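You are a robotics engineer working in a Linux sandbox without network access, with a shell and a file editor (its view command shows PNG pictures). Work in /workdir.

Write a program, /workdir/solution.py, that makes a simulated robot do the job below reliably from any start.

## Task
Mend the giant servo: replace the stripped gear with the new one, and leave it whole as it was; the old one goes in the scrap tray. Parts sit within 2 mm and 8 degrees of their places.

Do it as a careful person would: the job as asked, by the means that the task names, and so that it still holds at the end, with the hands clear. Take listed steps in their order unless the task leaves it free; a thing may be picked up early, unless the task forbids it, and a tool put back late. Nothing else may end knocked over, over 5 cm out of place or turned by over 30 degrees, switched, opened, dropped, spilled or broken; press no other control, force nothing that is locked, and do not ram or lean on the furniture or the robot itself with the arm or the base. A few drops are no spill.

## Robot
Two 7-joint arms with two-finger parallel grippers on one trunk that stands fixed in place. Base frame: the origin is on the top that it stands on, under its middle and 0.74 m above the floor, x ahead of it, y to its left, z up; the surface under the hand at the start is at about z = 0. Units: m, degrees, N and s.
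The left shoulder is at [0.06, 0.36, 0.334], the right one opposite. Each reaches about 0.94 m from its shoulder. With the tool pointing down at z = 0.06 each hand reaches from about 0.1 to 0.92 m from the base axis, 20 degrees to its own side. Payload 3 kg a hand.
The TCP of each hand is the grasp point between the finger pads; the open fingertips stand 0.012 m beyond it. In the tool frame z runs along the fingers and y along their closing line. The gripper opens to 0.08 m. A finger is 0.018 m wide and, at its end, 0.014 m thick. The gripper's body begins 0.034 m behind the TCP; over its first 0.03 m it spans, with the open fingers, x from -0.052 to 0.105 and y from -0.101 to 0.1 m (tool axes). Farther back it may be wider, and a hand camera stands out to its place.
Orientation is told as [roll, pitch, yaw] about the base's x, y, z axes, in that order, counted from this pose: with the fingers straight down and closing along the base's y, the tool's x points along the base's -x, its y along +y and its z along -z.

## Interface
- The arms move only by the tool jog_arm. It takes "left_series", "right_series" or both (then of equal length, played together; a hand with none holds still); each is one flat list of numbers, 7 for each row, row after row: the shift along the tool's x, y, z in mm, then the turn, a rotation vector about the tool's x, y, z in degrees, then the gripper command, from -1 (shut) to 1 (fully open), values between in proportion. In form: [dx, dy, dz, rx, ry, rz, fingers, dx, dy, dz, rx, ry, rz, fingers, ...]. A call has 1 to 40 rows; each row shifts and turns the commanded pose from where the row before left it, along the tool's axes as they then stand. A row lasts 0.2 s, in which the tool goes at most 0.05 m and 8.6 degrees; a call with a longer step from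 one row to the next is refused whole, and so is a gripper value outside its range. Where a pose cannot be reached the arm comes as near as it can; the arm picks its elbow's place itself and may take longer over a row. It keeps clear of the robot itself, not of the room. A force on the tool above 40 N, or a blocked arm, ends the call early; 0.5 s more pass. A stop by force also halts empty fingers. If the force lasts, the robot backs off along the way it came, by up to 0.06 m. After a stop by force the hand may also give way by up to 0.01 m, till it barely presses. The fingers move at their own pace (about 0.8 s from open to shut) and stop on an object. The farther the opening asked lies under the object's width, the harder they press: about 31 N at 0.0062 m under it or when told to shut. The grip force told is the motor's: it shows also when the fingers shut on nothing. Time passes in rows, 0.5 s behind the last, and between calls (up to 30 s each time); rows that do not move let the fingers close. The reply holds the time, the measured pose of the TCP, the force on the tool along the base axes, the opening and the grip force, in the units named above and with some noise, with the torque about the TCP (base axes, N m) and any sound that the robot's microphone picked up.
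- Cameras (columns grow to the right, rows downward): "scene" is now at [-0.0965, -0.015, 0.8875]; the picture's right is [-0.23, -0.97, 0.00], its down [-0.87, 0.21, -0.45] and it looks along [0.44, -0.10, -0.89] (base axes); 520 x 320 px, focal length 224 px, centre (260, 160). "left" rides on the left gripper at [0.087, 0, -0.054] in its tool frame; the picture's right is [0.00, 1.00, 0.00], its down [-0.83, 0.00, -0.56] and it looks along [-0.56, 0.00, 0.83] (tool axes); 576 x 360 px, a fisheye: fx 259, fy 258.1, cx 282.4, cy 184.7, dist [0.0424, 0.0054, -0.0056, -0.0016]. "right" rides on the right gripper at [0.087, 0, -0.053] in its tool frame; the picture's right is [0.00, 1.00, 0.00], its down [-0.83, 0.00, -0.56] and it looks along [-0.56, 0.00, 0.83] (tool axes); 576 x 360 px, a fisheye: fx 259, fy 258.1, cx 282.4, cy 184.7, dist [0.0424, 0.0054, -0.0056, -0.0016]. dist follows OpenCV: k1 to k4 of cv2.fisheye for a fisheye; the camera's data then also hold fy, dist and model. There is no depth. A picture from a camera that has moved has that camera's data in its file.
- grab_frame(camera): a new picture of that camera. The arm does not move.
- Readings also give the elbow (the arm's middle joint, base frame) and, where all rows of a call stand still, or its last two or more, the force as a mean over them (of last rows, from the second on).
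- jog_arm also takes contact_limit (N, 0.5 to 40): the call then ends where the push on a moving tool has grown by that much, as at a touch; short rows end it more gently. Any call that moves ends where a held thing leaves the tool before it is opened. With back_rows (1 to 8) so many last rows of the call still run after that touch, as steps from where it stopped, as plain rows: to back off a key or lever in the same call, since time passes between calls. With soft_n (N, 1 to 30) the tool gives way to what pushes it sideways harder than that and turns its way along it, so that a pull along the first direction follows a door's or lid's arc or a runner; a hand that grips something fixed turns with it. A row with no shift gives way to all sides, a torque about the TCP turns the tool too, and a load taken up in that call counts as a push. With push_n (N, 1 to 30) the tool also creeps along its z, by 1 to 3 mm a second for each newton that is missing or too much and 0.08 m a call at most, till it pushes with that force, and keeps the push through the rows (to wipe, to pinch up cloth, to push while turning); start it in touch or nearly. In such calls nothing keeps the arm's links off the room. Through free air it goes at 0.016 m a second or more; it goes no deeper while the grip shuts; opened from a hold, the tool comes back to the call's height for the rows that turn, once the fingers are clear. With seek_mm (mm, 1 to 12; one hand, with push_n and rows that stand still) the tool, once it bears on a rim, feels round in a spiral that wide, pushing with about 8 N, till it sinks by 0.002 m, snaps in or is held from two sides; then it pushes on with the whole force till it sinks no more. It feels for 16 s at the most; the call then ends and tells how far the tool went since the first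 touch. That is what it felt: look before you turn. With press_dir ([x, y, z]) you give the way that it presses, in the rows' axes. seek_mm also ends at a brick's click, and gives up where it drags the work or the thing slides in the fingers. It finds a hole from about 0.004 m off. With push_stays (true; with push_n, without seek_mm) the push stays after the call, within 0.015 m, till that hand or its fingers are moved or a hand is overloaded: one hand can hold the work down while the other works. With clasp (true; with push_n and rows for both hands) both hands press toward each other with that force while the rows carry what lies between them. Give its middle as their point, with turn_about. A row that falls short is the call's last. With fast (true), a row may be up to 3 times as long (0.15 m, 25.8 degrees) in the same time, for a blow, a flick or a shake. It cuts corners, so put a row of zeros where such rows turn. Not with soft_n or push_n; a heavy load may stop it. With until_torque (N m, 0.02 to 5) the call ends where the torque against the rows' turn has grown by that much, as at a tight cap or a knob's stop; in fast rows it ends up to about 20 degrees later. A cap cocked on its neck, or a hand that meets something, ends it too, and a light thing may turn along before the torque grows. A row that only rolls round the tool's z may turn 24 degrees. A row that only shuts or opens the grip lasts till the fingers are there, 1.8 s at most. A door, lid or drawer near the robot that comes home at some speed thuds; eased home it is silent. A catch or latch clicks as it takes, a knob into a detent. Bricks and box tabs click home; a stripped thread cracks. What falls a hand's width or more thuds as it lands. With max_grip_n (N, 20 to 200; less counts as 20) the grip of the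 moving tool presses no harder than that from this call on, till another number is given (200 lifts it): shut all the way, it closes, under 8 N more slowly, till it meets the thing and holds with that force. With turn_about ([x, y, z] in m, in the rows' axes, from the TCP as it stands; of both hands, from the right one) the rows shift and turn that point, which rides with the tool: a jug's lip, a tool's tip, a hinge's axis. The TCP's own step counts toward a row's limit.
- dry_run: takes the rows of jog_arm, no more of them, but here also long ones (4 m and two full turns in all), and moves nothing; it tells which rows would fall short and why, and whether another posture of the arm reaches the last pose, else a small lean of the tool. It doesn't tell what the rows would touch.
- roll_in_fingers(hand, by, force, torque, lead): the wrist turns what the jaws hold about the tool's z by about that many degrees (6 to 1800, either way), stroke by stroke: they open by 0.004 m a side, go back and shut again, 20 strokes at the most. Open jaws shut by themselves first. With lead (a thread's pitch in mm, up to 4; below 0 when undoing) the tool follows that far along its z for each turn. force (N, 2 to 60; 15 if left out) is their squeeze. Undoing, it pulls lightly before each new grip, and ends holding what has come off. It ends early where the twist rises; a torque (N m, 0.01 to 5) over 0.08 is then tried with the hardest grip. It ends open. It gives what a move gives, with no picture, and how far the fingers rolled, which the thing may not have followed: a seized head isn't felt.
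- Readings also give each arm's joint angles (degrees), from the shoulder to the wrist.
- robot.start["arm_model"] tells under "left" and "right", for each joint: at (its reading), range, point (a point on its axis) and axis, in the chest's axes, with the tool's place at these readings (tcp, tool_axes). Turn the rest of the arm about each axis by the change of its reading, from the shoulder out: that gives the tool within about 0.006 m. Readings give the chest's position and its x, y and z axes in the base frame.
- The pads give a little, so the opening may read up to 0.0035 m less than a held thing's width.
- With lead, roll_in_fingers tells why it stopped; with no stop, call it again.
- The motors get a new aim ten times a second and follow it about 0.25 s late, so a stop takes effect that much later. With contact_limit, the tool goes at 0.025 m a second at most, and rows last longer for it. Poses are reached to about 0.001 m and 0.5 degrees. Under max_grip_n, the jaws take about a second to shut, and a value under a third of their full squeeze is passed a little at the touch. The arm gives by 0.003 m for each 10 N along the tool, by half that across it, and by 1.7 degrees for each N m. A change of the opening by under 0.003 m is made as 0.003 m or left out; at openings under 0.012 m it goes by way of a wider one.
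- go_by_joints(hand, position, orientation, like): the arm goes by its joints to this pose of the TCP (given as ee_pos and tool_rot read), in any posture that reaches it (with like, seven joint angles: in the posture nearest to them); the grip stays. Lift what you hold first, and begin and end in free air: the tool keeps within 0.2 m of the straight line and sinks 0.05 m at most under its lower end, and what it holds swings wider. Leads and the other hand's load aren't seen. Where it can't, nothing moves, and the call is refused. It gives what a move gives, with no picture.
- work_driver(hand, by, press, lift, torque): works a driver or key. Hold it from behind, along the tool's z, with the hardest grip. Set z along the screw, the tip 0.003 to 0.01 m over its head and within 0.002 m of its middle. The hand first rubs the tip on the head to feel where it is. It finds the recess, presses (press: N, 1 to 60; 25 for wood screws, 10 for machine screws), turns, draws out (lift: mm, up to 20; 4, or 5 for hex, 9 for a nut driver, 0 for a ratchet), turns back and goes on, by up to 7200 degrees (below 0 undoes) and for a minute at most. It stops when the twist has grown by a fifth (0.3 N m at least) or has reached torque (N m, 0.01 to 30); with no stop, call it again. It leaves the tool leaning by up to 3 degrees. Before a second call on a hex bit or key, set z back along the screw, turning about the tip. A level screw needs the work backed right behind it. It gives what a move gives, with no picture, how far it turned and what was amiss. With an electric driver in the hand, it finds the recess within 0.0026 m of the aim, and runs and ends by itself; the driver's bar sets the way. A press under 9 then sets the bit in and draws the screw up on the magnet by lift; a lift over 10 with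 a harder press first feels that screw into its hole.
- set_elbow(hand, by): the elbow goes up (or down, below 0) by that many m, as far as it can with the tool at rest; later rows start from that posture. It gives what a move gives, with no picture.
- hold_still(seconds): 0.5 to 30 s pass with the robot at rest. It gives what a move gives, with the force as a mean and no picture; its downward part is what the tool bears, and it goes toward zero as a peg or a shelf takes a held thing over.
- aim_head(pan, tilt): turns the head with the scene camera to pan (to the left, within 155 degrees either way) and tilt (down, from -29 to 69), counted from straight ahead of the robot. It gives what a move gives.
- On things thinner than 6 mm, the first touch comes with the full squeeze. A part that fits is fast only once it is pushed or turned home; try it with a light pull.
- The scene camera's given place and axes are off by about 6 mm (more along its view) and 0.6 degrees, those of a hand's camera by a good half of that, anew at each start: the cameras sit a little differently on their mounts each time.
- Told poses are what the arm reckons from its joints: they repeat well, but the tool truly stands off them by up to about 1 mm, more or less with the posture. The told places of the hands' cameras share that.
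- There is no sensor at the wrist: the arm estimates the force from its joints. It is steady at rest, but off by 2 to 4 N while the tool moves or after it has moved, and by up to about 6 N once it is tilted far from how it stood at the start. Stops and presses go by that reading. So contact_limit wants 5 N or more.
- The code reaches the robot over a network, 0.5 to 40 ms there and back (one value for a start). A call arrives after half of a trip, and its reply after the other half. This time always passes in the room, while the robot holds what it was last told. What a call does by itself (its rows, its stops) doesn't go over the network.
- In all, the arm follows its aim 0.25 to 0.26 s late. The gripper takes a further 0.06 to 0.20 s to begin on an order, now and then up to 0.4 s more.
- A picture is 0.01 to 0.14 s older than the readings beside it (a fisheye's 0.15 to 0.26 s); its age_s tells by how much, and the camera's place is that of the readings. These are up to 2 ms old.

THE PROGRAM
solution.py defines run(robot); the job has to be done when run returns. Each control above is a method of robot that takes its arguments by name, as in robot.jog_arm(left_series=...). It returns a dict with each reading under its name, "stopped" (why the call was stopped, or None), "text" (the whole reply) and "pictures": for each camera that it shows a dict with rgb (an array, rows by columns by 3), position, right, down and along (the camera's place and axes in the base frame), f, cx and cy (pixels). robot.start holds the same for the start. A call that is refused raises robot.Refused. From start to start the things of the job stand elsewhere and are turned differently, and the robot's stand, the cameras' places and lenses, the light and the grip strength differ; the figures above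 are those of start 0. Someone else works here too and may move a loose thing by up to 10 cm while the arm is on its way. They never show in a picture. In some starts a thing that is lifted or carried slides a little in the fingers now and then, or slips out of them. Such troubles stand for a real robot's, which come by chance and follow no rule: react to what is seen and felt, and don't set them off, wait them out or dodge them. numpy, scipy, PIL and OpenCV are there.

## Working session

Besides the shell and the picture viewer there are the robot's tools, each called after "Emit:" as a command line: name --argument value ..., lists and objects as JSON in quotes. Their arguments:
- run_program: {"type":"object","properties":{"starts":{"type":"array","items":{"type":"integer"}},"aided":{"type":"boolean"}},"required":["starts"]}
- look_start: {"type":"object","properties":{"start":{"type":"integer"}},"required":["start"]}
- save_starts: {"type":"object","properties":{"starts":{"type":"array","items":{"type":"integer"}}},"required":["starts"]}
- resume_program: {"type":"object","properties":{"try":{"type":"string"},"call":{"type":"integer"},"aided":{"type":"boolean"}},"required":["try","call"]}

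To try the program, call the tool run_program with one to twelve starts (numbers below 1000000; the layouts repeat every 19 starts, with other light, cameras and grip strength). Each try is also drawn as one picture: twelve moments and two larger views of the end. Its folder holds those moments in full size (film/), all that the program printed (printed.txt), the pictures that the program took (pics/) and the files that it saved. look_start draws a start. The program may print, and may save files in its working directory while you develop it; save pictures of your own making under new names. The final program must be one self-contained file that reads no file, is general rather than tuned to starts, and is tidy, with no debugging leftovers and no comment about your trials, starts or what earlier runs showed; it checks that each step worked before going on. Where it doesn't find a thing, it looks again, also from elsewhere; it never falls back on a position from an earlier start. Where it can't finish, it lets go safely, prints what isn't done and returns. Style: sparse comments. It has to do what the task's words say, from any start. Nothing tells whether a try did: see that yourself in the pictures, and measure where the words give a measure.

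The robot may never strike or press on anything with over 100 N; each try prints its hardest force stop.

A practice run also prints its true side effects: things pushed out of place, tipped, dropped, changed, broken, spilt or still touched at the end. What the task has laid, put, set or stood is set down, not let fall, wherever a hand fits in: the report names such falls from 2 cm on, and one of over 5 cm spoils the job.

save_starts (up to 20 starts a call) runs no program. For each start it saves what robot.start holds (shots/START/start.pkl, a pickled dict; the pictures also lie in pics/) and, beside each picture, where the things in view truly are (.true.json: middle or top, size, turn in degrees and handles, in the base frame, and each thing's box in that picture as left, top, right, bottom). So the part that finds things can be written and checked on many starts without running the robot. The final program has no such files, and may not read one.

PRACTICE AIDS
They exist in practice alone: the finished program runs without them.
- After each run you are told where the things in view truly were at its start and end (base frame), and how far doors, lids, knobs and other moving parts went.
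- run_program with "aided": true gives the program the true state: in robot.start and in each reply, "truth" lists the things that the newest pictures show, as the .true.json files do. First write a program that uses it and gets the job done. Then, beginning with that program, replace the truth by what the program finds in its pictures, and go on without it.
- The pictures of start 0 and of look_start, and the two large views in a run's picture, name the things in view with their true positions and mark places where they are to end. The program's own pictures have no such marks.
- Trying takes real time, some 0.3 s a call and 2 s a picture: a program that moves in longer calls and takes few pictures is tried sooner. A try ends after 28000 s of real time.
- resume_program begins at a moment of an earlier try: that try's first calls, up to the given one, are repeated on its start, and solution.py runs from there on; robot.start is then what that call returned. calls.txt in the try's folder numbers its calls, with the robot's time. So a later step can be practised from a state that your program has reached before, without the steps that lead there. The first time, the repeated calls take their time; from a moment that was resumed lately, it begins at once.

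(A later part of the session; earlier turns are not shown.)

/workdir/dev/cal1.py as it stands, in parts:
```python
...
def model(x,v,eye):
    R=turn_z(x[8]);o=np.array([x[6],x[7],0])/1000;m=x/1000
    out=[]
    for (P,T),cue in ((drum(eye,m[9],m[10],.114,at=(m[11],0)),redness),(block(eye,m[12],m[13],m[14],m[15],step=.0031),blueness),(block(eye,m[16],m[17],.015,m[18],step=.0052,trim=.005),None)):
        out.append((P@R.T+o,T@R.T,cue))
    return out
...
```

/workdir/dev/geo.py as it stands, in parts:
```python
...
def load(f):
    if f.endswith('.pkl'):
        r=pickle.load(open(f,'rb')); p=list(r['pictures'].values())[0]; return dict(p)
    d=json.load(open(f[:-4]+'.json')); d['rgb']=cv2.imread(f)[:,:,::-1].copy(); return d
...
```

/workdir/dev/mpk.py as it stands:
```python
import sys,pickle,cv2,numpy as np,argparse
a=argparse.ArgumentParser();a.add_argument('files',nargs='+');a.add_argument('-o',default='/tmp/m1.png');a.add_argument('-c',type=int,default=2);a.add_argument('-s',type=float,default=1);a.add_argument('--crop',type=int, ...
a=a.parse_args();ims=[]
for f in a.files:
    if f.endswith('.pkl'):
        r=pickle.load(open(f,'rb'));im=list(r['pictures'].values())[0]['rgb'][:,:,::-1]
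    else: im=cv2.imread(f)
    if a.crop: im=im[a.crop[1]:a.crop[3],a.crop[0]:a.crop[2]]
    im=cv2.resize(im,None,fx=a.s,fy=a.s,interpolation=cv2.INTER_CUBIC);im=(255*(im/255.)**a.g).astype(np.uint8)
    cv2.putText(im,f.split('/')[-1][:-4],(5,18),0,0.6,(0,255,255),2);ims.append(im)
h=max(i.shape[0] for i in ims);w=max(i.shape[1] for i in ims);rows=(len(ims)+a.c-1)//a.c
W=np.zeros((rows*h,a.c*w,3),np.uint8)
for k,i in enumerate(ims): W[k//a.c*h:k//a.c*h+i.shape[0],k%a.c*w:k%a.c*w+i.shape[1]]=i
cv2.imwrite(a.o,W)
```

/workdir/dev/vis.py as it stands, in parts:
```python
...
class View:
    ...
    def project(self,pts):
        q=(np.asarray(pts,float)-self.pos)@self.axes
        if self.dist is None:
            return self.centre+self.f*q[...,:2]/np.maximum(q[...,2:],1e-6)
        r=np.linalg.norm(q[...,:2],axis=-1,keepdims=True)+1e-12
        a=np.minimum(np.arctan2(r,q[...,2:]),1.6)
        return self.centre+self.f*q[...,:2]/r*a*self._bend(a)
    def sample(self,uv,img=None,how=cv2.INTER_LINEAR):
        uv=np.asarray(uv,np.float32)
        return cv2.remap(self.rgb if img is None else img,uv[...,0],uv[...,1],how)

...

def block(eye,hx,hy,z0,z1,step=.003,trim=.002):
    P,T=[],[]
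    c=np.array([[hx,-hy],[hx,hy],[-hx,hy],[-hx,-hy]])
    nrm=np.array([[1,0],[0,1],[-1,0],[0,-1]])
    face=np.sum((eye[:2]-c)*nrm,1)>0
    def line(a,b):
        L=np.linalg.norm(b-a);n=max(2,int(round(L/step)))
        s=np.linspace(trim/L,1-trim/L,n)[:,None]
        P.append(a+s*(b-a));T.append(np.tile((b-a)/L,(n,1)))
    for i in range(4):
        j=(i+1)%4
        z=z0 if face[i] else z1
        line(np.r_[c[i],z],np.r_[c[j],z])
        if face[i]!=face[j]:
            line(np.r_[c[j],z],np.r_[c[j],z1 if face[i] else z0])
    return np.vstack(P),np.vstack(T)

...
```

View /tmp/m1.png

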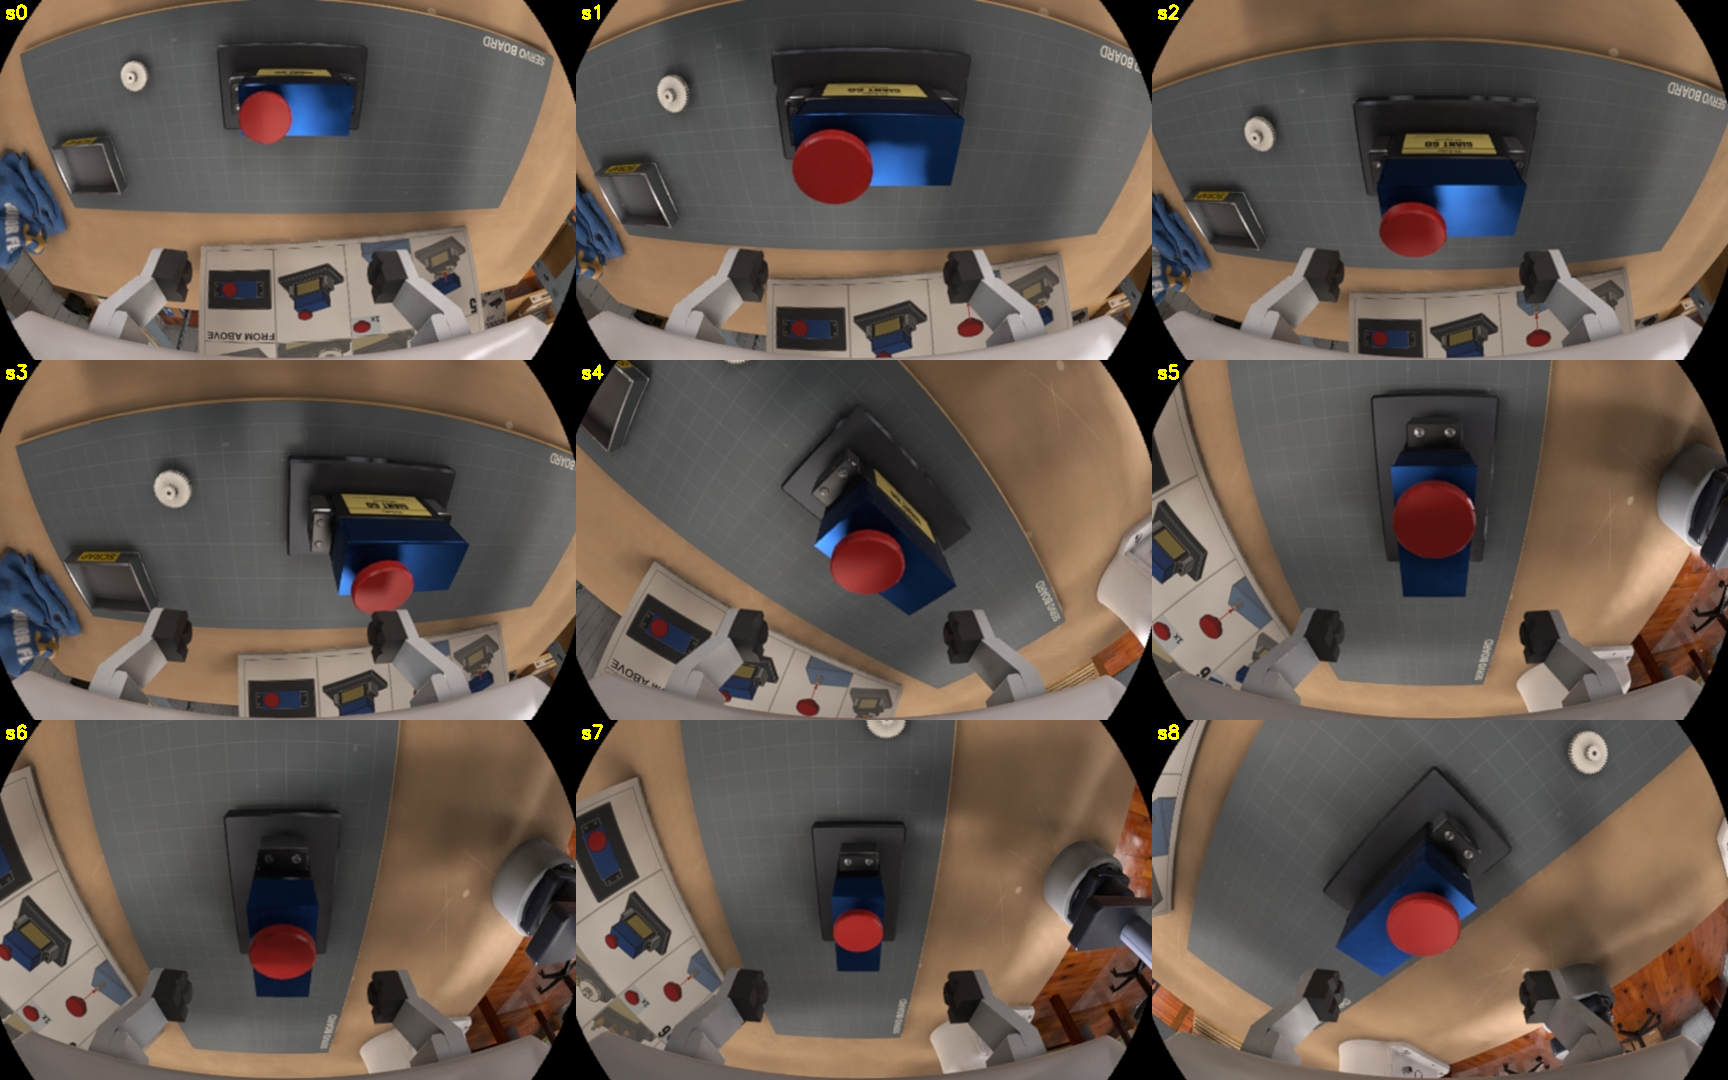

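View /tmp/m2.png

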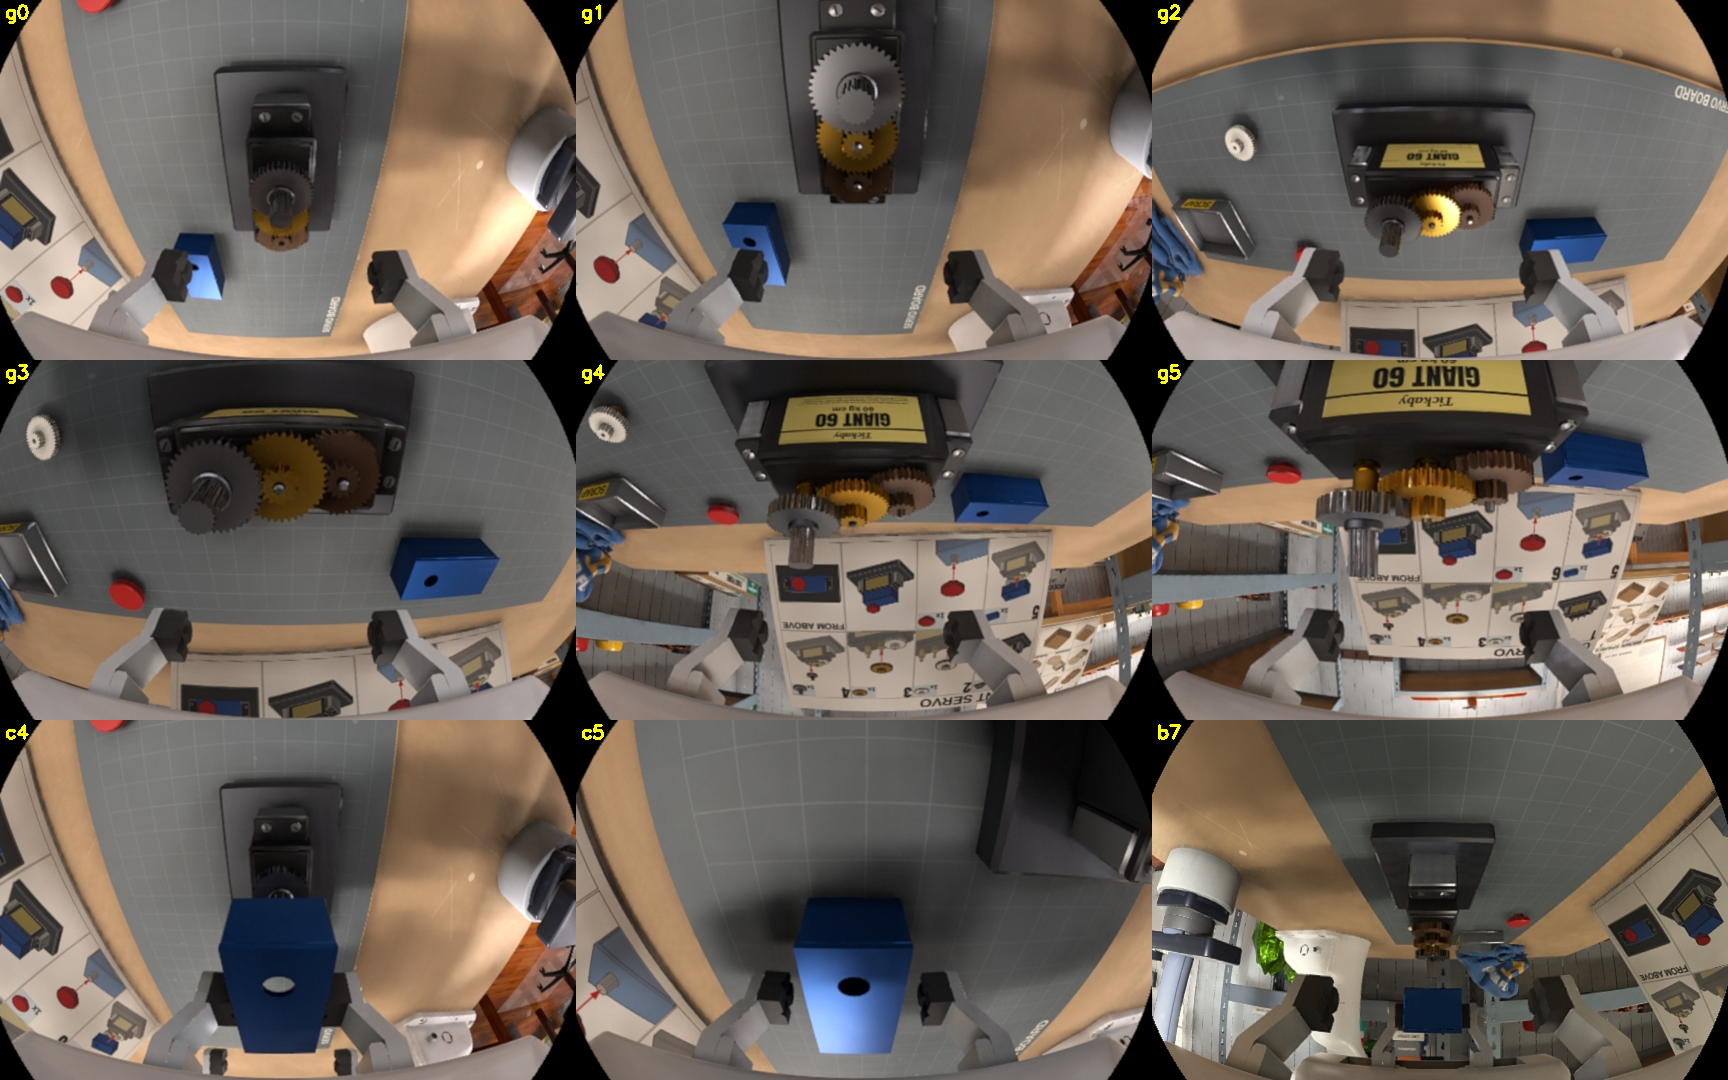

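```bash
cd /workdir/dev; python3 - <<'E'
s=open('vis.py').read()
s=s.replace("def block(eye,hx,hy,z0,z1,step=.003,trim=.002):","def block(eye,hx,hy,z0,z1,n=14,trim=.002,face=None):")
s=s.replace("face=np.sum((eye[:2]-c)*nrm,1)>0\n","face=np.sum((eye[:2]-c)*nrm,1)>0 if face is None else face\n")
s=s.replace("L=np.linalg.norm(b-a);n=max(2,int(round(L/step)))","L=np.linalg.norm(b-a)")
open('vis.py','w').write(s)
s=open('cal1.py').read()
s=s.replace("block(eye,m[12],m[13],m[14],m[15],step=.0031)","block(eye,m[12],m[13],m[14],m[15],face=np.array([eye[0]>.037,eye[1]>.0175,eye[0]<-.037,eye[1]<-.0175]))")
s=s.replace("block(eye,m[16],m[17],.015,m[18],step=.0052,trim=.005)","block(eye,m[16],m[17],.015,m[18],trim=.004,face=np.array([eye[0]>.065,eye[1]>.04,eye[0]<-.065,eye[1]<-.04]))")
open('cal1.py','w').write(s)
E
time python3 cal1.py
```

```text
{'tx': 1.28, 'ty': 1.86, 'tz': -6.22, 'rx': -8.25, 'ry': -0.31, 'rz': 0.05, 'x': 273.89, 'y': 9.21, 'yaw': 90.06, 'wr': 15.83, 'wz0': 108.23, 'wx': -18.85, 'hx': 36.59, 'hy': 17.16, 'cz0': 70.39, 'cz1': 98.05, 'px': 64.3, 'py': 38.96, 'pz': 31.29}
0 60 0.02 0.18 | 0 53 -0.11 0.47 | 0 73 0.01 0.38
1 59 0.42 0.42 | 1 67 0.08 0.29 | 1 65 0.0 0.44
2 55 0.11 0.3 | 2 70 0.32 0.56 | 2 72 0.2 0.41
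3 53 -0.02 0.31 | 3 76 -0.35 0.44 | 3 73 -0.4 0.56
4 57 0.04 0.36 | 4 59 0.08 0.13 | 4 66 -0.13 0.56
5 60 -0.23 0.31 | 5 76 0.06 0.43 | 5 77 -0.24 0.38
6 60 0.01 0.65 | 6 74 0.02 0.24 | 6 74 0.76 0.89
7 60 -0.13 0.16 | 7 75 0.16 0.28 | 7 76 0.41 0.56
8 60 0.01 0.25 | 8 73 -0.01 0.22 | 8 69 -0.27 0.42
9 60 0.04 0.17 | 9 69 -0.26 0.48 | 9 72 0.18 0.4
real	0m5.281s
user	0m7.816s
sys	0m0.202s
```

View /tmp/m1.png

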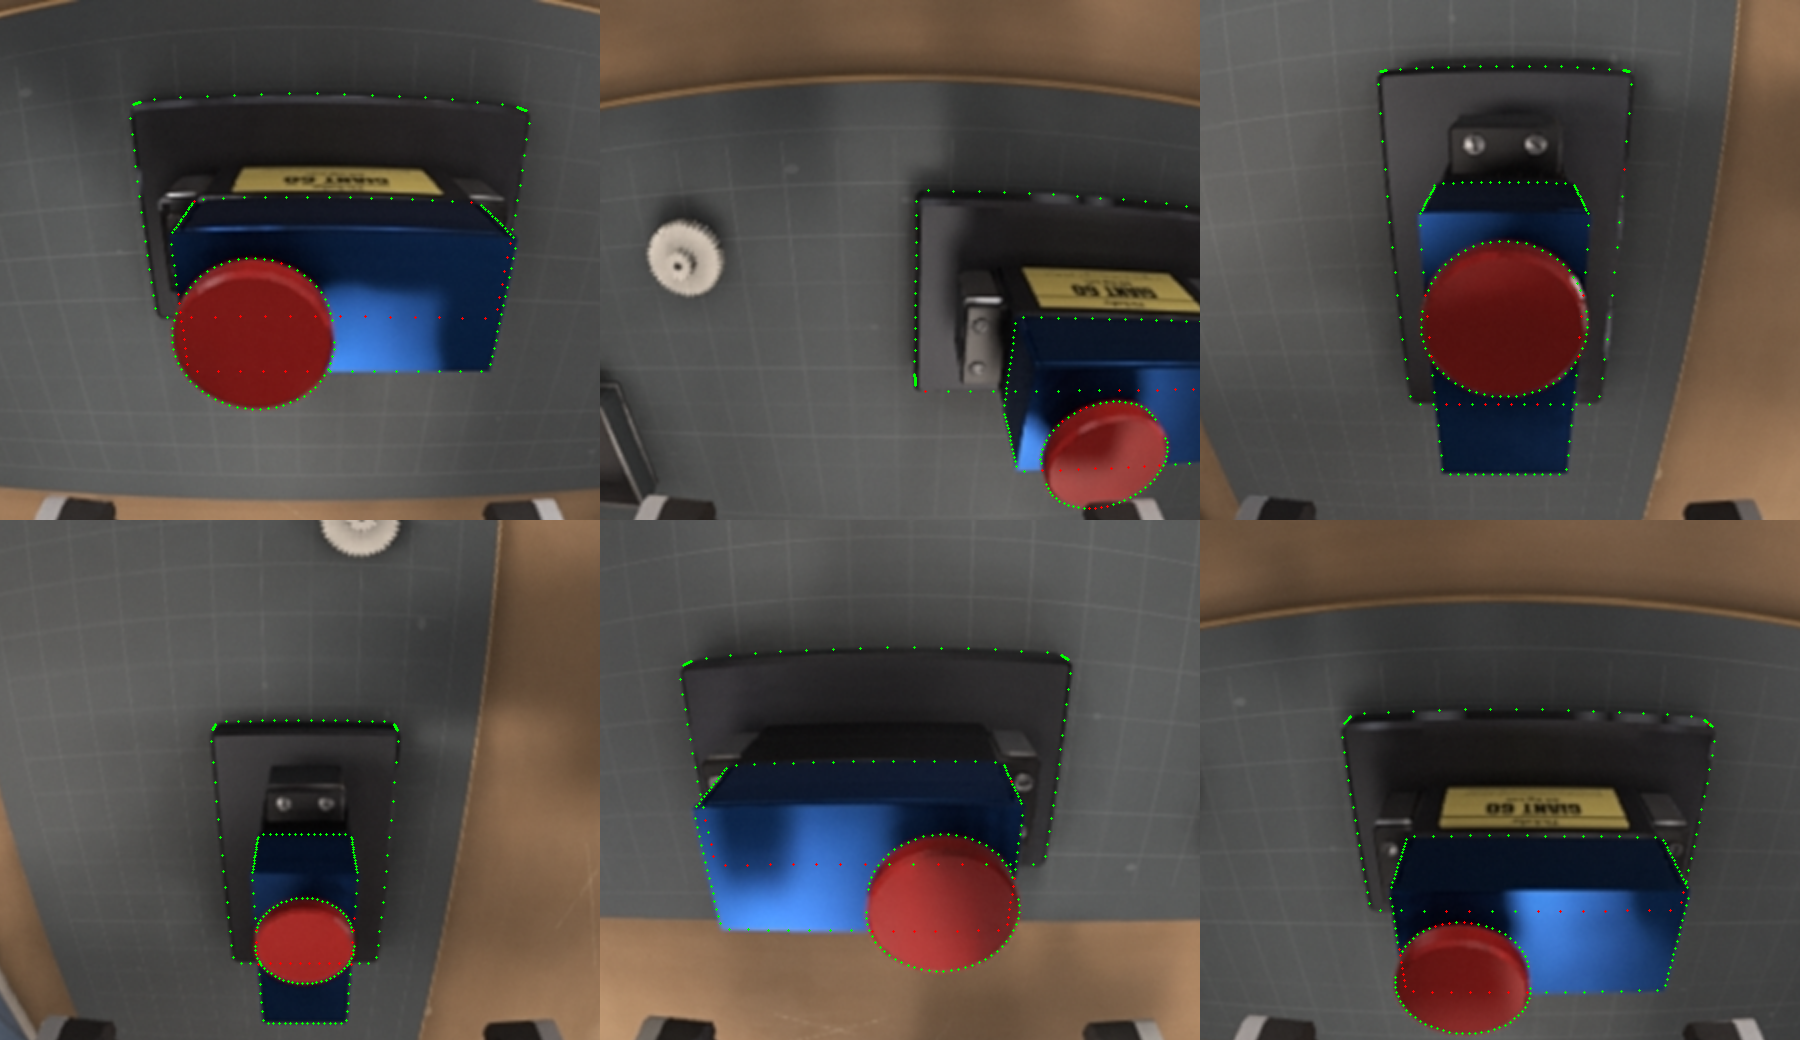

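```bash
cd /workdir/dev; cat > t2.py <<'E'
from vis import *
from geo import load
np.set_printoptions(precision=2,suppress=True,linewidth=200)
M=np.load('cal0.npy')
def ortho(v,c,half,res):
    s=np.arange(-half,half+res/2,res);X,Y=np.meshgrid(s,s)
    P=np.stack([X+c[0],Y+c[1],0*X+c[2]],-1)/1000
    return v.sample(v.project(P),how=cv2.INTER_CUBIC)
def kern(r,N,res,sig=.5):
    s=np.arange(-round((r+2)/res),round((r+2)/res)+1)*res;X,Y=np.meshgrid(s,s)
    w=np.exp(-.5*((np.hypot(X,Y)-r)/sig)**2);return (w*np.exp(1j*N*np.arctan2(Y,X))/w.sum()).astype(np.complex64)
cases=[('008','g1',(273.9,-9.8,91)),('008','g3',(273.9,-9.8,91)),('008','g3',(273.9,9.2,84)),('008','g3',(273.9,28.2,79)),('009','o0',(273.9,-9.8,91)),('009','o1',(273.9,-9.8,91)),('009','o7',(330,-100.8,21)),('009','b0',(273.9,9.2,84)),('009','b1',(273.9,9.2,84)),('009','b7',(329.5,-145.5,20)),('009','s0',(273.9,28.2,79)),('009','s1',(273.9,28.2,79))]
ims=[];res=.2
for d,n,c in cases:
    v=View(load(f'../runs/{d}_start0/{n}.pkl'),M)
    im=ortho(v,c,22,res);g=np.log(im.mean(2).clip(0)+8)
    best=[]
    for N in (34,35,36,37,38,39,40,41,42):
        k=kern(12.7,N,res);r=np.abs(cv2.filter2D(g,-1,k.real)+1j*cv2.filter2D(g,-1,k.imag))[85:136,85:136]
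        j,i=np.unravel_index(r.argmax(),r.shape);best.append((round(float(r.max()),3),N,round((i-25)*res,1),round((j-25)*res,1)))
    print(n,c,sorted(best)[::-1][:3])
    ims.append(cv2.resize((255*(im.clip(0,255)/255)**.7)[::-1,:,::-1].astype(np.uint8),None,fx=2,fy=2))
cv2.imwrite('/tmp/m1.png',np.vstack([np.hstack(ims[i:i+4]) for i in (0,4,8)]))
E
python3 t2.py
```

```text
g1 (273.9, -9.8, 91) [(0.084, 36, np.float64(0.2), np.float64(-1.8)), (0.078, 35, np.float64(-0.4), np.float64(-2.0)), (0.075, 37, np.float64(-0.4), np.float64(-1.4))]
g3 (273.9, -9.8, 91) [(0.067, 36, np.float64(-1.6), np.float64(-0.2)), (0.064, 35, np.float64(-1.8), np.float64(0.0)), (0.062, 37, np.float64(-1.2), np.float64(0.2))]
g3 (273.9, 9.2, 84) [(0.073, 35, np.float64(-1.6), np.float64(0.6)), (0.07, 36, np.float64(-1.4), np.float64(0.6)), (0.065, 34, np.float64(-1.6), np.float64(1.0))]
g3 (273.9, 28.2, 79) [(0.025, 36, np.float64(-2.2), np.float64(-0.6)), (0.025, 35, np.float64(-1.8), np.float64(-1.0)), (0.024, 38, np.float64(-4.8), np.float64(4.6))]
o0 (273.9, -9.8, 91) [(0.037, 34, np.float64(0.0), np.float64(-2.2)), (0.036, 35, np.float64(0.6), np.float64(-1.8)), (0.031, 36, np.float64(0.2), np.float64(-1.4))]
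o1 (273.9, -9.8, 91) [(0.031, 34, np.float64(1.2), np.float64(-2.2)), (0.027, 35, np.float64(0.6), np.float64(-1.6)), (0.022, 36, np.float64(1.4), np.float64(-1.2))]
o7 (330, -100.8, 21) [(0.05, 35, np.float64(0.8), np.float64(-1.0)), (0.048, 34, np.float64(0.2), np.float64(-1.2)), (0.044, 36, np.float64(0.4), np.float64(-0.6))]
b0 (273.9, 9.2, 84) [(0.035, 34, np.float64(0.4), np.float64(-1.6)), (0.033, 35, np.float64(-0.2), np.float64(-1.2)), (0.028, 36, np.float64(0.2), np.float64(-0.8))]
b1 (273.9, 9.2, 84) [(0.036, 35, np.float64(-0.8), np.float64(-4.4)), (0.036, 34, np.float64(0.8), np.float64(-1.0)), (0.031, 36, np.float64(1.0), np.float64(-0.4))]
b7 (329.5, -145.5, 20) [(0.046, 35, np.float64(-0.4), np.float64(-1.0)), (0.044, 34, np.float64(0.2), np.float64(-1.4)), (0.042, 36, np.float64(0.0), np.float64(-0.8))]
s0 (273.9, 28.2, 79) [(0.021, 35, np.float64(-0.8), np.float64(-1.0)), (0.021, 34, np.float64(-0.2), np.float64(-1.4)), (0.019, 36, np.float64(-0.4), np.float64(-0.8))]
s1 (273.9, 28.2, 79) [(0.034, 36, np.float64(0.0), np.float64(2.6)), (0.034, 34, np.float64(-1.2), np.float64(-0.4)), (0.033, 35, np.float64(0.6), np.float64(3.0))]
```

View /tmp/m1.png

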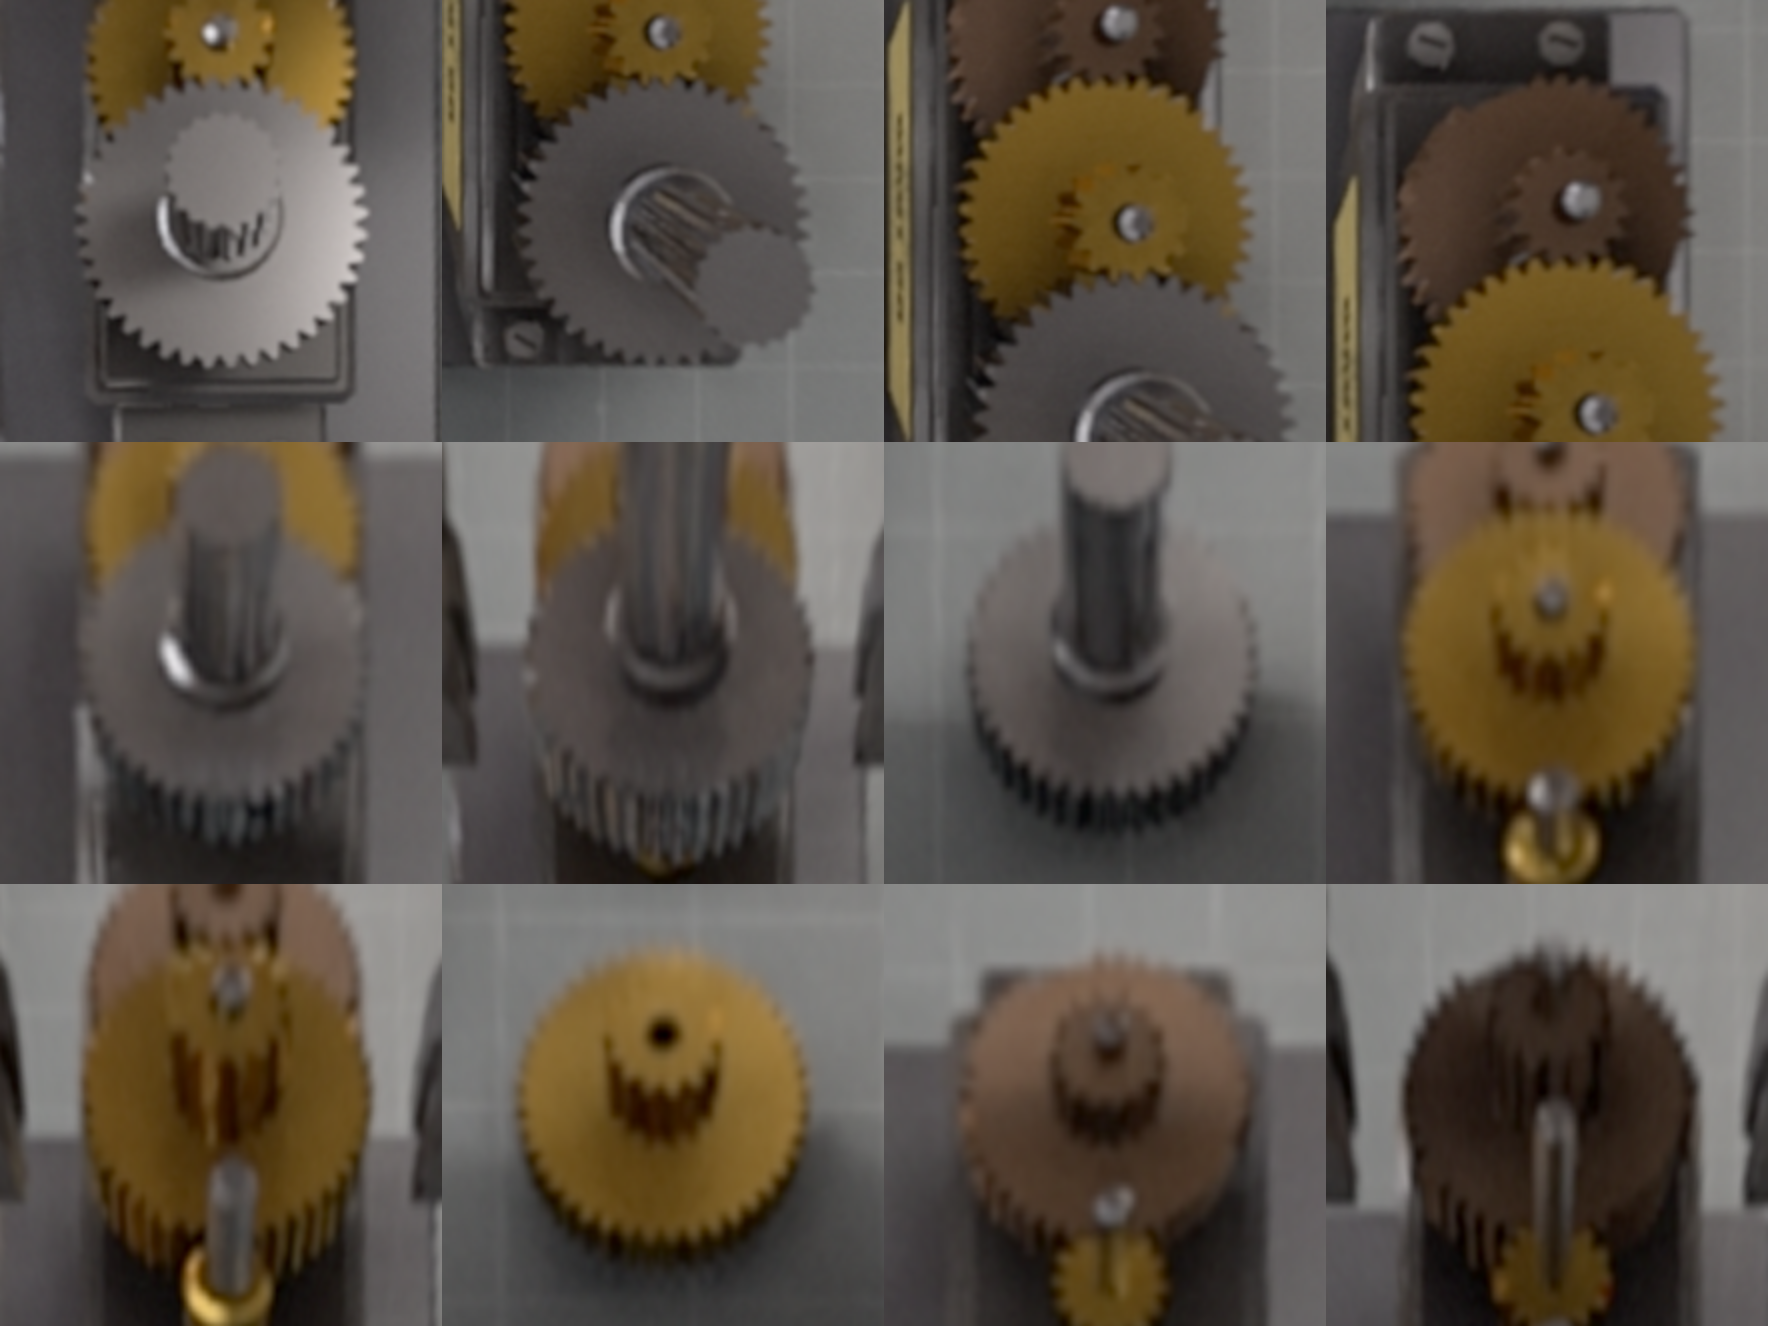

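```bash
cd /workdir/dev; cat > t3.py <<'E'
from vis import *
from geo import load
np.set_printoptions(precision=2,suppress=True,linewidth=200)
M=np.load('cal0.npy')
cases=[('008','g1',(273.9,-9.8,91)),('008','g3',(273.9,-9.8,91)),('008','g3',(273.9,9.2,84))]
out=[]
for d,n,c in cases:
    v=View(load(f'../runs/{d}_start0/{n}.pkl'),M)
    r=np.arange(2,17,.1);a=np.arange(1440)*2*np.pi/1440
    P=np.stack([c[0]+r[:,None]*np.cos(a),c[1]+r[:,None]*np.sin(a),c[2]+0*r[:,None]*a],-1)/1000
    im=v.sample(v.project(P),how=cv2.INTER_CUBIC);out.append((255*(im.clip(0,255)/255)**.6)[::-1,:,::-1].astype(np.uint8))
    g=np.log(im.mean(2).clip(0)+8);S=np.abs(np.fft.rfft(g,axis=1))[:,28:60]
    for rr in (12,12.5,13,13.5): 
        s=S[int((rr-2)*10)];print(n,rr,[(int(i)+28,int(s[i])) for i in np.argsort(-s)[:5]])
cv2.imwrite('/tmp/m1.png',np.vstack(out))
E
python3 t3.py
```

```text
g1 12 [(41, 1), (55, 1), (53, 0), (50, 0), (28, 0)]
g1 12.5 [(28, 1), (39, 1), (41, 1), (38, 1), (31, 1)]
g1 13 [(40, 7), (39, 6), (41, 4), (36, 2), (37, 2)]
g1 13.5 [(40, 114), (41, 25), (43, 23), (36, 18), (29, 18)]
g3 12 [(30, 4), (35, 4), (44, 4), (29, 4), (32, 4)]
g3 12.5 [(32, 4), (36, 4), (35, 4), (44, 4), (29, 4)]
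g3 13 [(39, 10), (40, 8), (38, 6), (28, 4), (41, 4)]
g3 13.5 [(40, 93), (39, 88), (41, 39), (38, 25), (36, 23)]
g3 12 [(33, 6), (29, 6), (34, 6), (39, 5), (36, 5)]
g3 12.5 [(31, 8), (32, 6), (35, 6), (28, 6), (30, 5)]
g3 13 [(35, 9), (31, 9), (38, 9), (28, 8), (30, 8)]
g3 13.5 [(39, 75), (38, 55), (40, 44), (41, 38), (33, 22)]
```

```bash
cd /workdir/dev; sed -i 's/for N in (34,35,36,37,38,39,40,41,42):/for N,rr in ((40,13.4),(40,13.6),(40,13.8),(40,14.0)):/; s/k=kern(12.7,N,res)/k=kern(rr,N,res,.35)/; s/best.append((round(float(r.max()),3),N,round((i-25)\*res,1),round((j-25)\*res,1)))/best.append((round(float(r.max()),3),rr,round(float(i-25)*res,1),round(float(j-25)*res,1)))/' t2.py; python3 t2.py
```

```text
g1 (273.9, -9.8, 91) [(0.174, 14.0, 0.0, -0.2), (0.155, 13.8, 0.0, -0.2), (0.122, 13.6, 0.0, -0.2)]
g3 (273.9, -9.8, 91) [(0.098, 14.0, 0.0, -0.2), (0.091, 13.8, 0.0, -0.2), (0.076, 13.6, 0.0, -0.2)]
g3 (273.9, 9.2, 84) [(0.089, 14.0, 0.4, 0.4), (0.079, 13.8, 0.4, 0.4), (0.064, 13.6, 0.4, 0.4)]
g3 (273.9, 28.2, 79) [(0.036, 14.0, -1.2, 0.4), (0.034, 13.8, -1.4, 0.2), (0.032, 13.6, -2.0, 1.2)]
o0 (273.9, -9.8, 91) [(0.036, 14.0, 0.6, 0.2), (0.031, 13.8, 0.6, 0.2), (0.025, 13.6, 0.6, 0.2)]
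o1 (273.9, -9.8, 91) [(0.025, 14.0, 1.4, -5.0), (0.025, 13.8, 1.4, -5.0), (0.022, 13.6, 1.4, -5.0)]
o7 (330, -100.8, 21) [(0.047, 14.0, 0.6, 1.0), (0.039, 13.8, 0.6, 1.0), (0.031, 13.6, 0.6, 1.0)]
b0 (273.9, 9.2, 84) [(0.041, 14.0, 0.2, 1.0), (0.034, 13.8, 0.2, 1.0), (0.026, 13.6, 0.2, 1.0)]
b1 (273.9, 9.2, 84) [(0.035, 14.0, 0.4, 1.4), (0.029, 13.4, 3.2, -2.8), (0.027, 13.8, 0.4, 1.4)]
b7 (329.5, -145.5, 20) [(0.049, 14.0, 0.0, 1.0), (0.041, 13.8, 0.0, 1.0), (0.032, 13.6, 0.0, 1.0)]
s0 (273.9, 28.2, 79) [(0.021, 14.0, 0.0, 0.8), (0.018, 13.8, 0.0, 0.6), (0.016, 13.6, -0.2, 0.6)]
s1 (273.9, 28.2, 79) [(0.042, 14.0, -0.4, 1.0), (0.037, 13.8, -0.6, 1.0), (0.032, 13.4, -1.6, -0.6)]
```

```bash
cd /workdir/dev; sed -i 's/((40,13.4),(40,13.6),(40,13.8),(40,14.0))/((40,13.8),(40,14.0),(40,14.2),(40,14.4),(40,14.6))/' t2.py; python3 t2.py; cd ..; cat runs/009_start0/solution.py | sed -n '/^def run/,$p'; sed -n '/^def run/,$p' runs/008_start0/solution.py; cat runs/008_start0/printed.txt | cut -c1-260 | head -40
```

```text
g1 (273.9, -9.8, 91) [(0.177, 14.2, 0.0, 0.0), (0.174, 14.0, 0.0, -0.2), (0.163, 14.4, 0.0, 0.0)]
g3 (273.9, -9.8, 91) [(0.098, 14.0, 0.0, -0.2), (0.097, 14.2, 0.2, -0.2), (0.091, 13.8, 0.0, -0.2)]
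g3 (273.9, 9.2, 84) [(0.098, 14.4, 0.4, 0.2), (0.098, 14.2, 0.4, 0.2), (0.092, 14.6, 0.4, 0.0)]
g3 (273.9, 28.2, 79) [(0.039, 14.6, -0.2, -0.6), (0.039, 14.4, -0.4, -0.6), (0.037, 14.2, -0.4, -0.6)]
o0 (273.9, -9.8, 91) [(0.041, 14.4, 0.6, 0.4), (0.04, 14.6, 0.6, 0.4), (0.039, 14.2, 0.6, 0.2)]
o1 (273.9, -9.8, 91) [(0.032, 14.6, 0.0, 0.2), (0.03, 14.4, 0.2, 0.4), (0.026, 14.2, 0.2, 0.2)]
o7 (330, -100.8, 21) [(0.057, 14.4, 0.6, 1.0), (0.056, 14.6, 0.6, 1.0), (0.053, 14.2, 0.6, 1.0)]
b0 (273.9, 9.2, 84) [(0.053, 14.6, 0.2, 1.0), (0.052, 14.4, 0.2, 1.0), (0.047, 14.2, 0.2, 1.0)]
b1 (273.9, 9.2, 84) [(0.05, 14.6, 0.6, 1.4), (0.048, 14.4, 0.6, 1.4), (0.042, 14.2, 0.6, 1.4)]
b7 (329.5, -145.5, 20) [(0.056, 14.6, -0.2, 1.0), (0.056, 14.4, 0.0, 1.0), (0.054, 14.2, 0.0, 1.0)]
s0 (273.9, 28.2, 79) [(0.023, 14.6, 0.8, 0.4), (0.022, 14.4, 0.2, 0.8), (0.022, 14.2, 0.0, 0.8)]
s1 (273.9, 28.2, 79) [(0.047, 14.4, -0.4, 1.0), (0.046, 14.2, -0.4, 1.0), (0.044, 14.6, -0.4, 1.0)]
def run(robot):
    a=Arm(robot,'right')
    def take(x,y,z,n):
        a.go([x,y,0.135],(0,0,90)); a.width(0.04); a.snap(n+'0')
        a.go([x,y,z],step=0.01); a.snap(n+'1')
        a.grip(-1,max_grip_n=20); a.snap(n+'2')
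        a.by([0,0,0.012],step=0.003); a.snap(n+'3')
        a.go([x,y,0.135],step=0.01); a.truth(a.snap(n+'4'))
    def put(x,y,n):
        a.go([x,y,0.135],step=0.03)
        a.go([x,y,0.035],step=0.02); a.snap(n+'5')
        a.go([x,y,0.02],step=0.002,contact_limit=5,still=0)
        a.width(0.04); a.snap(n+'6')
        a.by([0,0,0.025]); a.truth(a.snap(n+'7'))
        a.go([x,y,0.135])
    take(0.274,-0.009,0.098,'o'); put(0.33,-0.10,'o')
    take(0.274,0.01,0.092,'b'); put(0.33,-0.145,'b')
    take(0.274,0.029,0.087,'s')
def run(robot):
    a=Arm(robot,'right'); b=Arm(robot,'left'); a.g=-1
    p0=a.cp.copy()
    a.by([0,0,0.0012])
    for i in range(8):
        a.turn([0,0.5,0])
        if 'pop' in a.last['text']: break
    a.go(a.cp+[0,0,0.002],(0,0,90))
    a.by([0,0,0.045],step=0.005); a.truth(a.snap('c4')); b.snap('b7')
    b.go([0.275,0.20,0.25],(0,0,-90)); b.go([0.3,0.40,0.3],(0,0,-90))
    a.go([0.355,0.13,0.14],step=0.02)
    a.go([0.355,0.13,0.045],step=0.02)
    a.go([0.355,0.13,0.03],step=0.002,contact_limit=5,still=0)
    a.width(0.055); a.truth(a.snap('c5'))
    a.go([0.355,0.13,0.146]); a.width(0.08)
    a.go([0.275,0.01,0.125]); a.truth(a.snap('g0'))
    a.go([0.275,0.06,0.11]); a.snap('g1')
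    a.go([0.275,0.01,0.15],(0,0,0));
    a.go([0.275,0.01,0.125],(0,0,0)); a.snap('g2')
    a.go([0.335,0.01,0.125],(0,0,0));
    a.go([0.335,0.01,0.10],(0,0,0)); a.snap('g3')
    a.go([0.32,0.01,0.15],(0,0,0));
    a.go([0.29,0.01,0.135],(0,-35,0)); a.snap('g4')
    a.go([0.30,0.01,0.135],(0,-50,0)); a.snap('g5')
    a.go([0.275,0.01,0.15],(0,0,90));
go t 68.7 p [274.1   9.7  91.4] e [ 0.   0.  -1.2] [-0.1, 0.1, 90.0] F [-3.5, 4.0, -3.5] T [-0.39, 0.05, 0.06] w 0.0346 30.6 None []
turn [0, 0.5, 0] t 69.8 p [274.2   9.7  91.4] e [ 0.1  0.  -1.2] [0.0, 0.1, 90.0] F [-3.7, 4.7, -4.4] T [-0.44, -0.28, 0.04] w 0.0346 31.0 None []
turn [0, 0.5, 0] t 70.9 p [274.5   9.6  91.6] e [ 0.4 -0.1 -1. ] [0.4, 0.1, 90.0] F [-1.7, 5.1, -5.2] T [-0.53, -0.42, 0.03] w 0.0346 31.0 None []
turn [0, 0.5, 0] t 72.0 p [274.8   9.5  91.8] e [ 0.7 -0.2 -0.8] [0.7, 0.0, 90.0] F [-1.1, 5.2, -5.2] T [-0.52, -0.45, 0.02] w 0.0346 31.0 None []
turn [0, 0.5, 0] t 73.1 p [275.3   9.5  92. ] e [ 1.2 -0.2 -0.6] [1.1, 0.0, 90.0] F [-0.9, 5.1, -5.1] T [-0.57, -0.49, 0.03] w 0.0346 31.0 None []
turn [0, 0.5, 0] t 74.2 p [275.    9.6  93.6] e [ 0.9 -0.1  1. ] [2.6, -0.2, 90.0] F [-1.9, 2.1, 0.4] T [-0.4, -0.17, -0.02] w 0.0346 31.1 None ['heard: pop']
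go t 75.3 p [274.5   9.4  94.5] e [ 0.4 -0.3 -0.1] [0.2, -0.1, 90.0] F [-4.0, 1.9, -1.4] T [-0.28, 0.01, -0.07] w 0.0346 31.1 None []
go t 78.1 p [274.5   9.9 139.9] e [0.4 0.2 0.3] [0.1, -0.1, 90.0] F [-0.5, 1.3, -1.7] T [-0.18, 0.07, -0.1] w 0.0346 30.3 None []
    {'name': 'new gear', 'centre': [0.255, -0.14, 0.03], 'size': [0.027, 0.027, 0.01], 'yaw': -90.0, 'tilt': 0, 'foot_top_z': [0.025, 0.035]}
    {'name': 'output gear', 'centre': [0.275, -0.009, 0.096], 'size': [0.027, 0.027, 0.022], 'yaw': -90.0, 'tilt': 0, 'foot_top_z': [0.085, 0.107]}
    {'name': 'gear cover', 'centre': [0.276, 0.01, 0.131], 'size': [0.074, 0.035, 0.028], 'yaw': -90.0, 'tilt': 1, 'foot_top_z': [0.117, 0.145]}
    {'name': 'servo wheel', 'centre': [0.391, -0.12, 0.022], 'size': [0.032, 0.032, 0.013], 'yaw': -90.0, 'tilt': 0, 'foot_top_z': [0.015, 0.028]}
go t 80.0 p [275.3 200.2 250.3] e [0.3 0.2 0.3] [0.0, 0.2, -89.8] F [0.1, -1.5, -0.5] T [0.18, 0.03, 0.11] w 0.08 0.1 None []
go t 82.1 p [299.7 400.  299.6] e [-0.3  0.  -0.4] [0.1, -0.1, -89.9] F [-0.1, -2.2, 1.1] T [0.21, 0.02, 0.15] w 0.08 0.0 None []
go t 84.6 p [355.5 129.4 141.1] e [ 0.5 -0.6  1.1] [0.1, -0.2, 90.0] F [-3.6, -0.1, -2.5] T [-0.03, -0.26, 0.1] w 0.0346 31.1 None []
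go t 86.5 p [354.8 129.8  45.6] e [-0.2 -0.2  0.6] [0.1, -0.2, 90.0] F [-1.5, 0.1, 0.4] T [0.01, -0.06, 0.08] w 0.0346 30.7 None []
go t 88.4 p [355.6 129.9  37.9] e [ 0.6 -0.1  7.9] [0.2, -0.1, 90.0] F [-0.8, 0.3, 0.1] T [-0.16, 0.11, 0.1] w 0.0346 31.0 stopped in row 7 (right hand): the force on the tool changed by as much as was asked; the commanded pose now lies on the row's line, as f
grip t 89.5 p [355.6 129.9  37.8] e [ 0.   0.  -0.1] [0.2, -0.1, 90.0] F [-0.7, 0.4, -0.7] T [-0.08, 0.07, 0.08] w 0.0555 0.1 None []
    {'name': 'new gear', 'centre': [0.255, -0.14, 0.03], 'size': [0.027, 0.027, 0.01], 'yaw': -90.0, 'tilt': 0, 'foot_top_z': [0.025, 0.035]}
    {'name': 'brass gear', 'centre': [0.275, 0.01, 0.084], 'size': [0.027, 0.027, 0.01], 'yaw': -90.0, 'tilt': 0, 'foot_top_z': [0.079, 0.089]}
    {'name': 'output gear', 'centre': [0.275, -0.009, 0.096], 'size': [0.027, 0.027, 0.022], 'yaw': -90.0, 'tilt': 0, 'foot_top_z': [0.085, 0.107]}
    {'name': 'gear cover', 'centre': [0.357, 0.13, 0.029], 'size': [0.074, 0.035, 0.028], 'yaw': -90.0, 'tilt': 0, 'foot_top_z': [0.015, 0.043]}
    {'name': 'servo wheel', 'centre': [0.391, -0.12, 0.022], 'size': [0.032, 0.032, 0.013], 'yaw': -90.0, 'tilt': 0, 'foot_top_z': [0.015, 0.028]}
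    {'name': 'stripped gear', 'centre': [0.275, 0.029, 0.079], 'size': [0.027, 0.027, 0.01], 'yaw': -90.0, 'tilt': 0, 'foot_top_z': [0.074, 0.084]}
go t 91.1 p [354.7 130.1 146.1] e [-0.3  0.1  0.1] [0.2, -0.1, 90.0] F [-0.3, 2.8, -2.6] T [-0.28, 0.02, 0.04] w 0.0555 0.0 None []
grip t 92.0 p [354.7 130.1 146. ] e [-0.3  0.1  0. ] [0.2, -0.1, 90.0] F [-0.3, 2.7, -2.3] T [-0.26, 0.03, 0.06] w 0.08 0.0 None []
go t 93.7 p [274.7   9.6 124.6] e [-0.3 -0.4 -0.4] [0.1, -0.1, 90.0] F [-2.0, 0.1, -3.2] T [-0.01, -0.03, 0.04] w 0.08 0.0 None []
    {'name': 'new gear', 'centre': [0.255, -0.14, 0.03], 'size': [0.027, 0.027, 0.01], 'yaw': -90.0, 'tilt': 0, 'foot_top_z': [0.025, 0.035]}
    {'name': 'brass gear', 'centre': [0.275, 0.01, 0.084], 'size': [0.027, 0.027, 0.01], 'yaw': -90.0, 'tilt': 0, 'foot_top_z': [0.079, 0.089]}
    {'name': 'output gear', 'centre': [0.275, -0.009, 0.096], 'size': [0.027, 0.027, 0.022], 'yaw': -90.0, 'tilt': 0, 'foot_top_z': [0.085, 0.107]}
    {'name': 'gear cover', 'centre': [0.357, 0.13, 0.029], 'size': [0.074, 0.035, 0.028], 'yaw': -90.0, 'tilt': 0, 'foot_top_z': [0.015, 0.043]}
    {'name': 'servo wheel', 'centre': [0.391, -0.12, 0.022], 'size': [0.032, 0.032, 0.013], 'yaw': -90.0, 'tilt': 0, 'foot_top_z': [0.015, 0.028]}
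    {'name': 'stripped gear', 'centre': [0.275, 0.029, 0.079], 'size': [0.027, 0.027, 0.01], 'yaw': -90.0, 'tilt': 0, 'foot_top_z': [0.074, 0.084]}
go t 95.0 p [274.7  60.2 109.8] e [-0.3  0.2 -0.2] [0.1, -0.1, 90.0] F [-2.4, 1.0, -3.8] T [-0.1, -0.2, 0.08] w 0.08 0.1 None []
go t 98.3 p [275.   10.5 149.5] e [ 0.   0.5 -0.5] [-0.2, -0.3, 0.0] F [-3.9, 0.8, -1.8] T [-0.2, -0.18, -0.05] w 0.08 0.2 None []
go t 99.5 p [274.9  10.  123.9] e [-0.1  0.  -1.1] [-0.2, -0.3, 0.1] F [-3.4, 1.5, -2.1] T [-0.1, -0.3, 0.04] w 0.08 0.0 None []
go t 100.8 p [334.7  10.3 124.1] e [-0.3  0.3 -0.9] [-0.2, -0.3, 0.1] F [0.3, 1.0, -2.5] T [-0.19, 0.1, 0.1] w 0.08 0.0 None []
go t 101.9 p [335.1   9.6  99.7] e [ 0.1 -0.4 -0.3] [0.1, -0.3, 0.1] F [-2.0, -1.0, -1.6] T [0.03, -0.08, 0.1] w 0.08 0.1 None []
go t 103.2 p [319.5  10.  149.2] e [-0.5  0.  -0.8] [0.1, -0.3, 0.1] F [-2.1, 1.5, -1.5] T [-0.18, -0.14, 0.03] w 0.08 0.1 None []
go t 107.1 p [290.1  10.2 134.5] e [ 0.1  0.2 -0.5] [0.2, -35.4, -0.2] F [0.0, 0.3, -0.2] T [-0.1, 0.1, -0.05] w 0.08 0.0 None []
```

```bash
cd /workdir; python3 dev/mpk.py runs/009_start0/{o2,o3,o4,o5,b2,b3,b4,b5,s2,s3,s4}.pkl runs/004_start0/w2.pkl -c 4 -s 2.4 --crop 190 190 380 350 -g 0.7 -o /tmp/m1.png
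```

```text
(no output)
```

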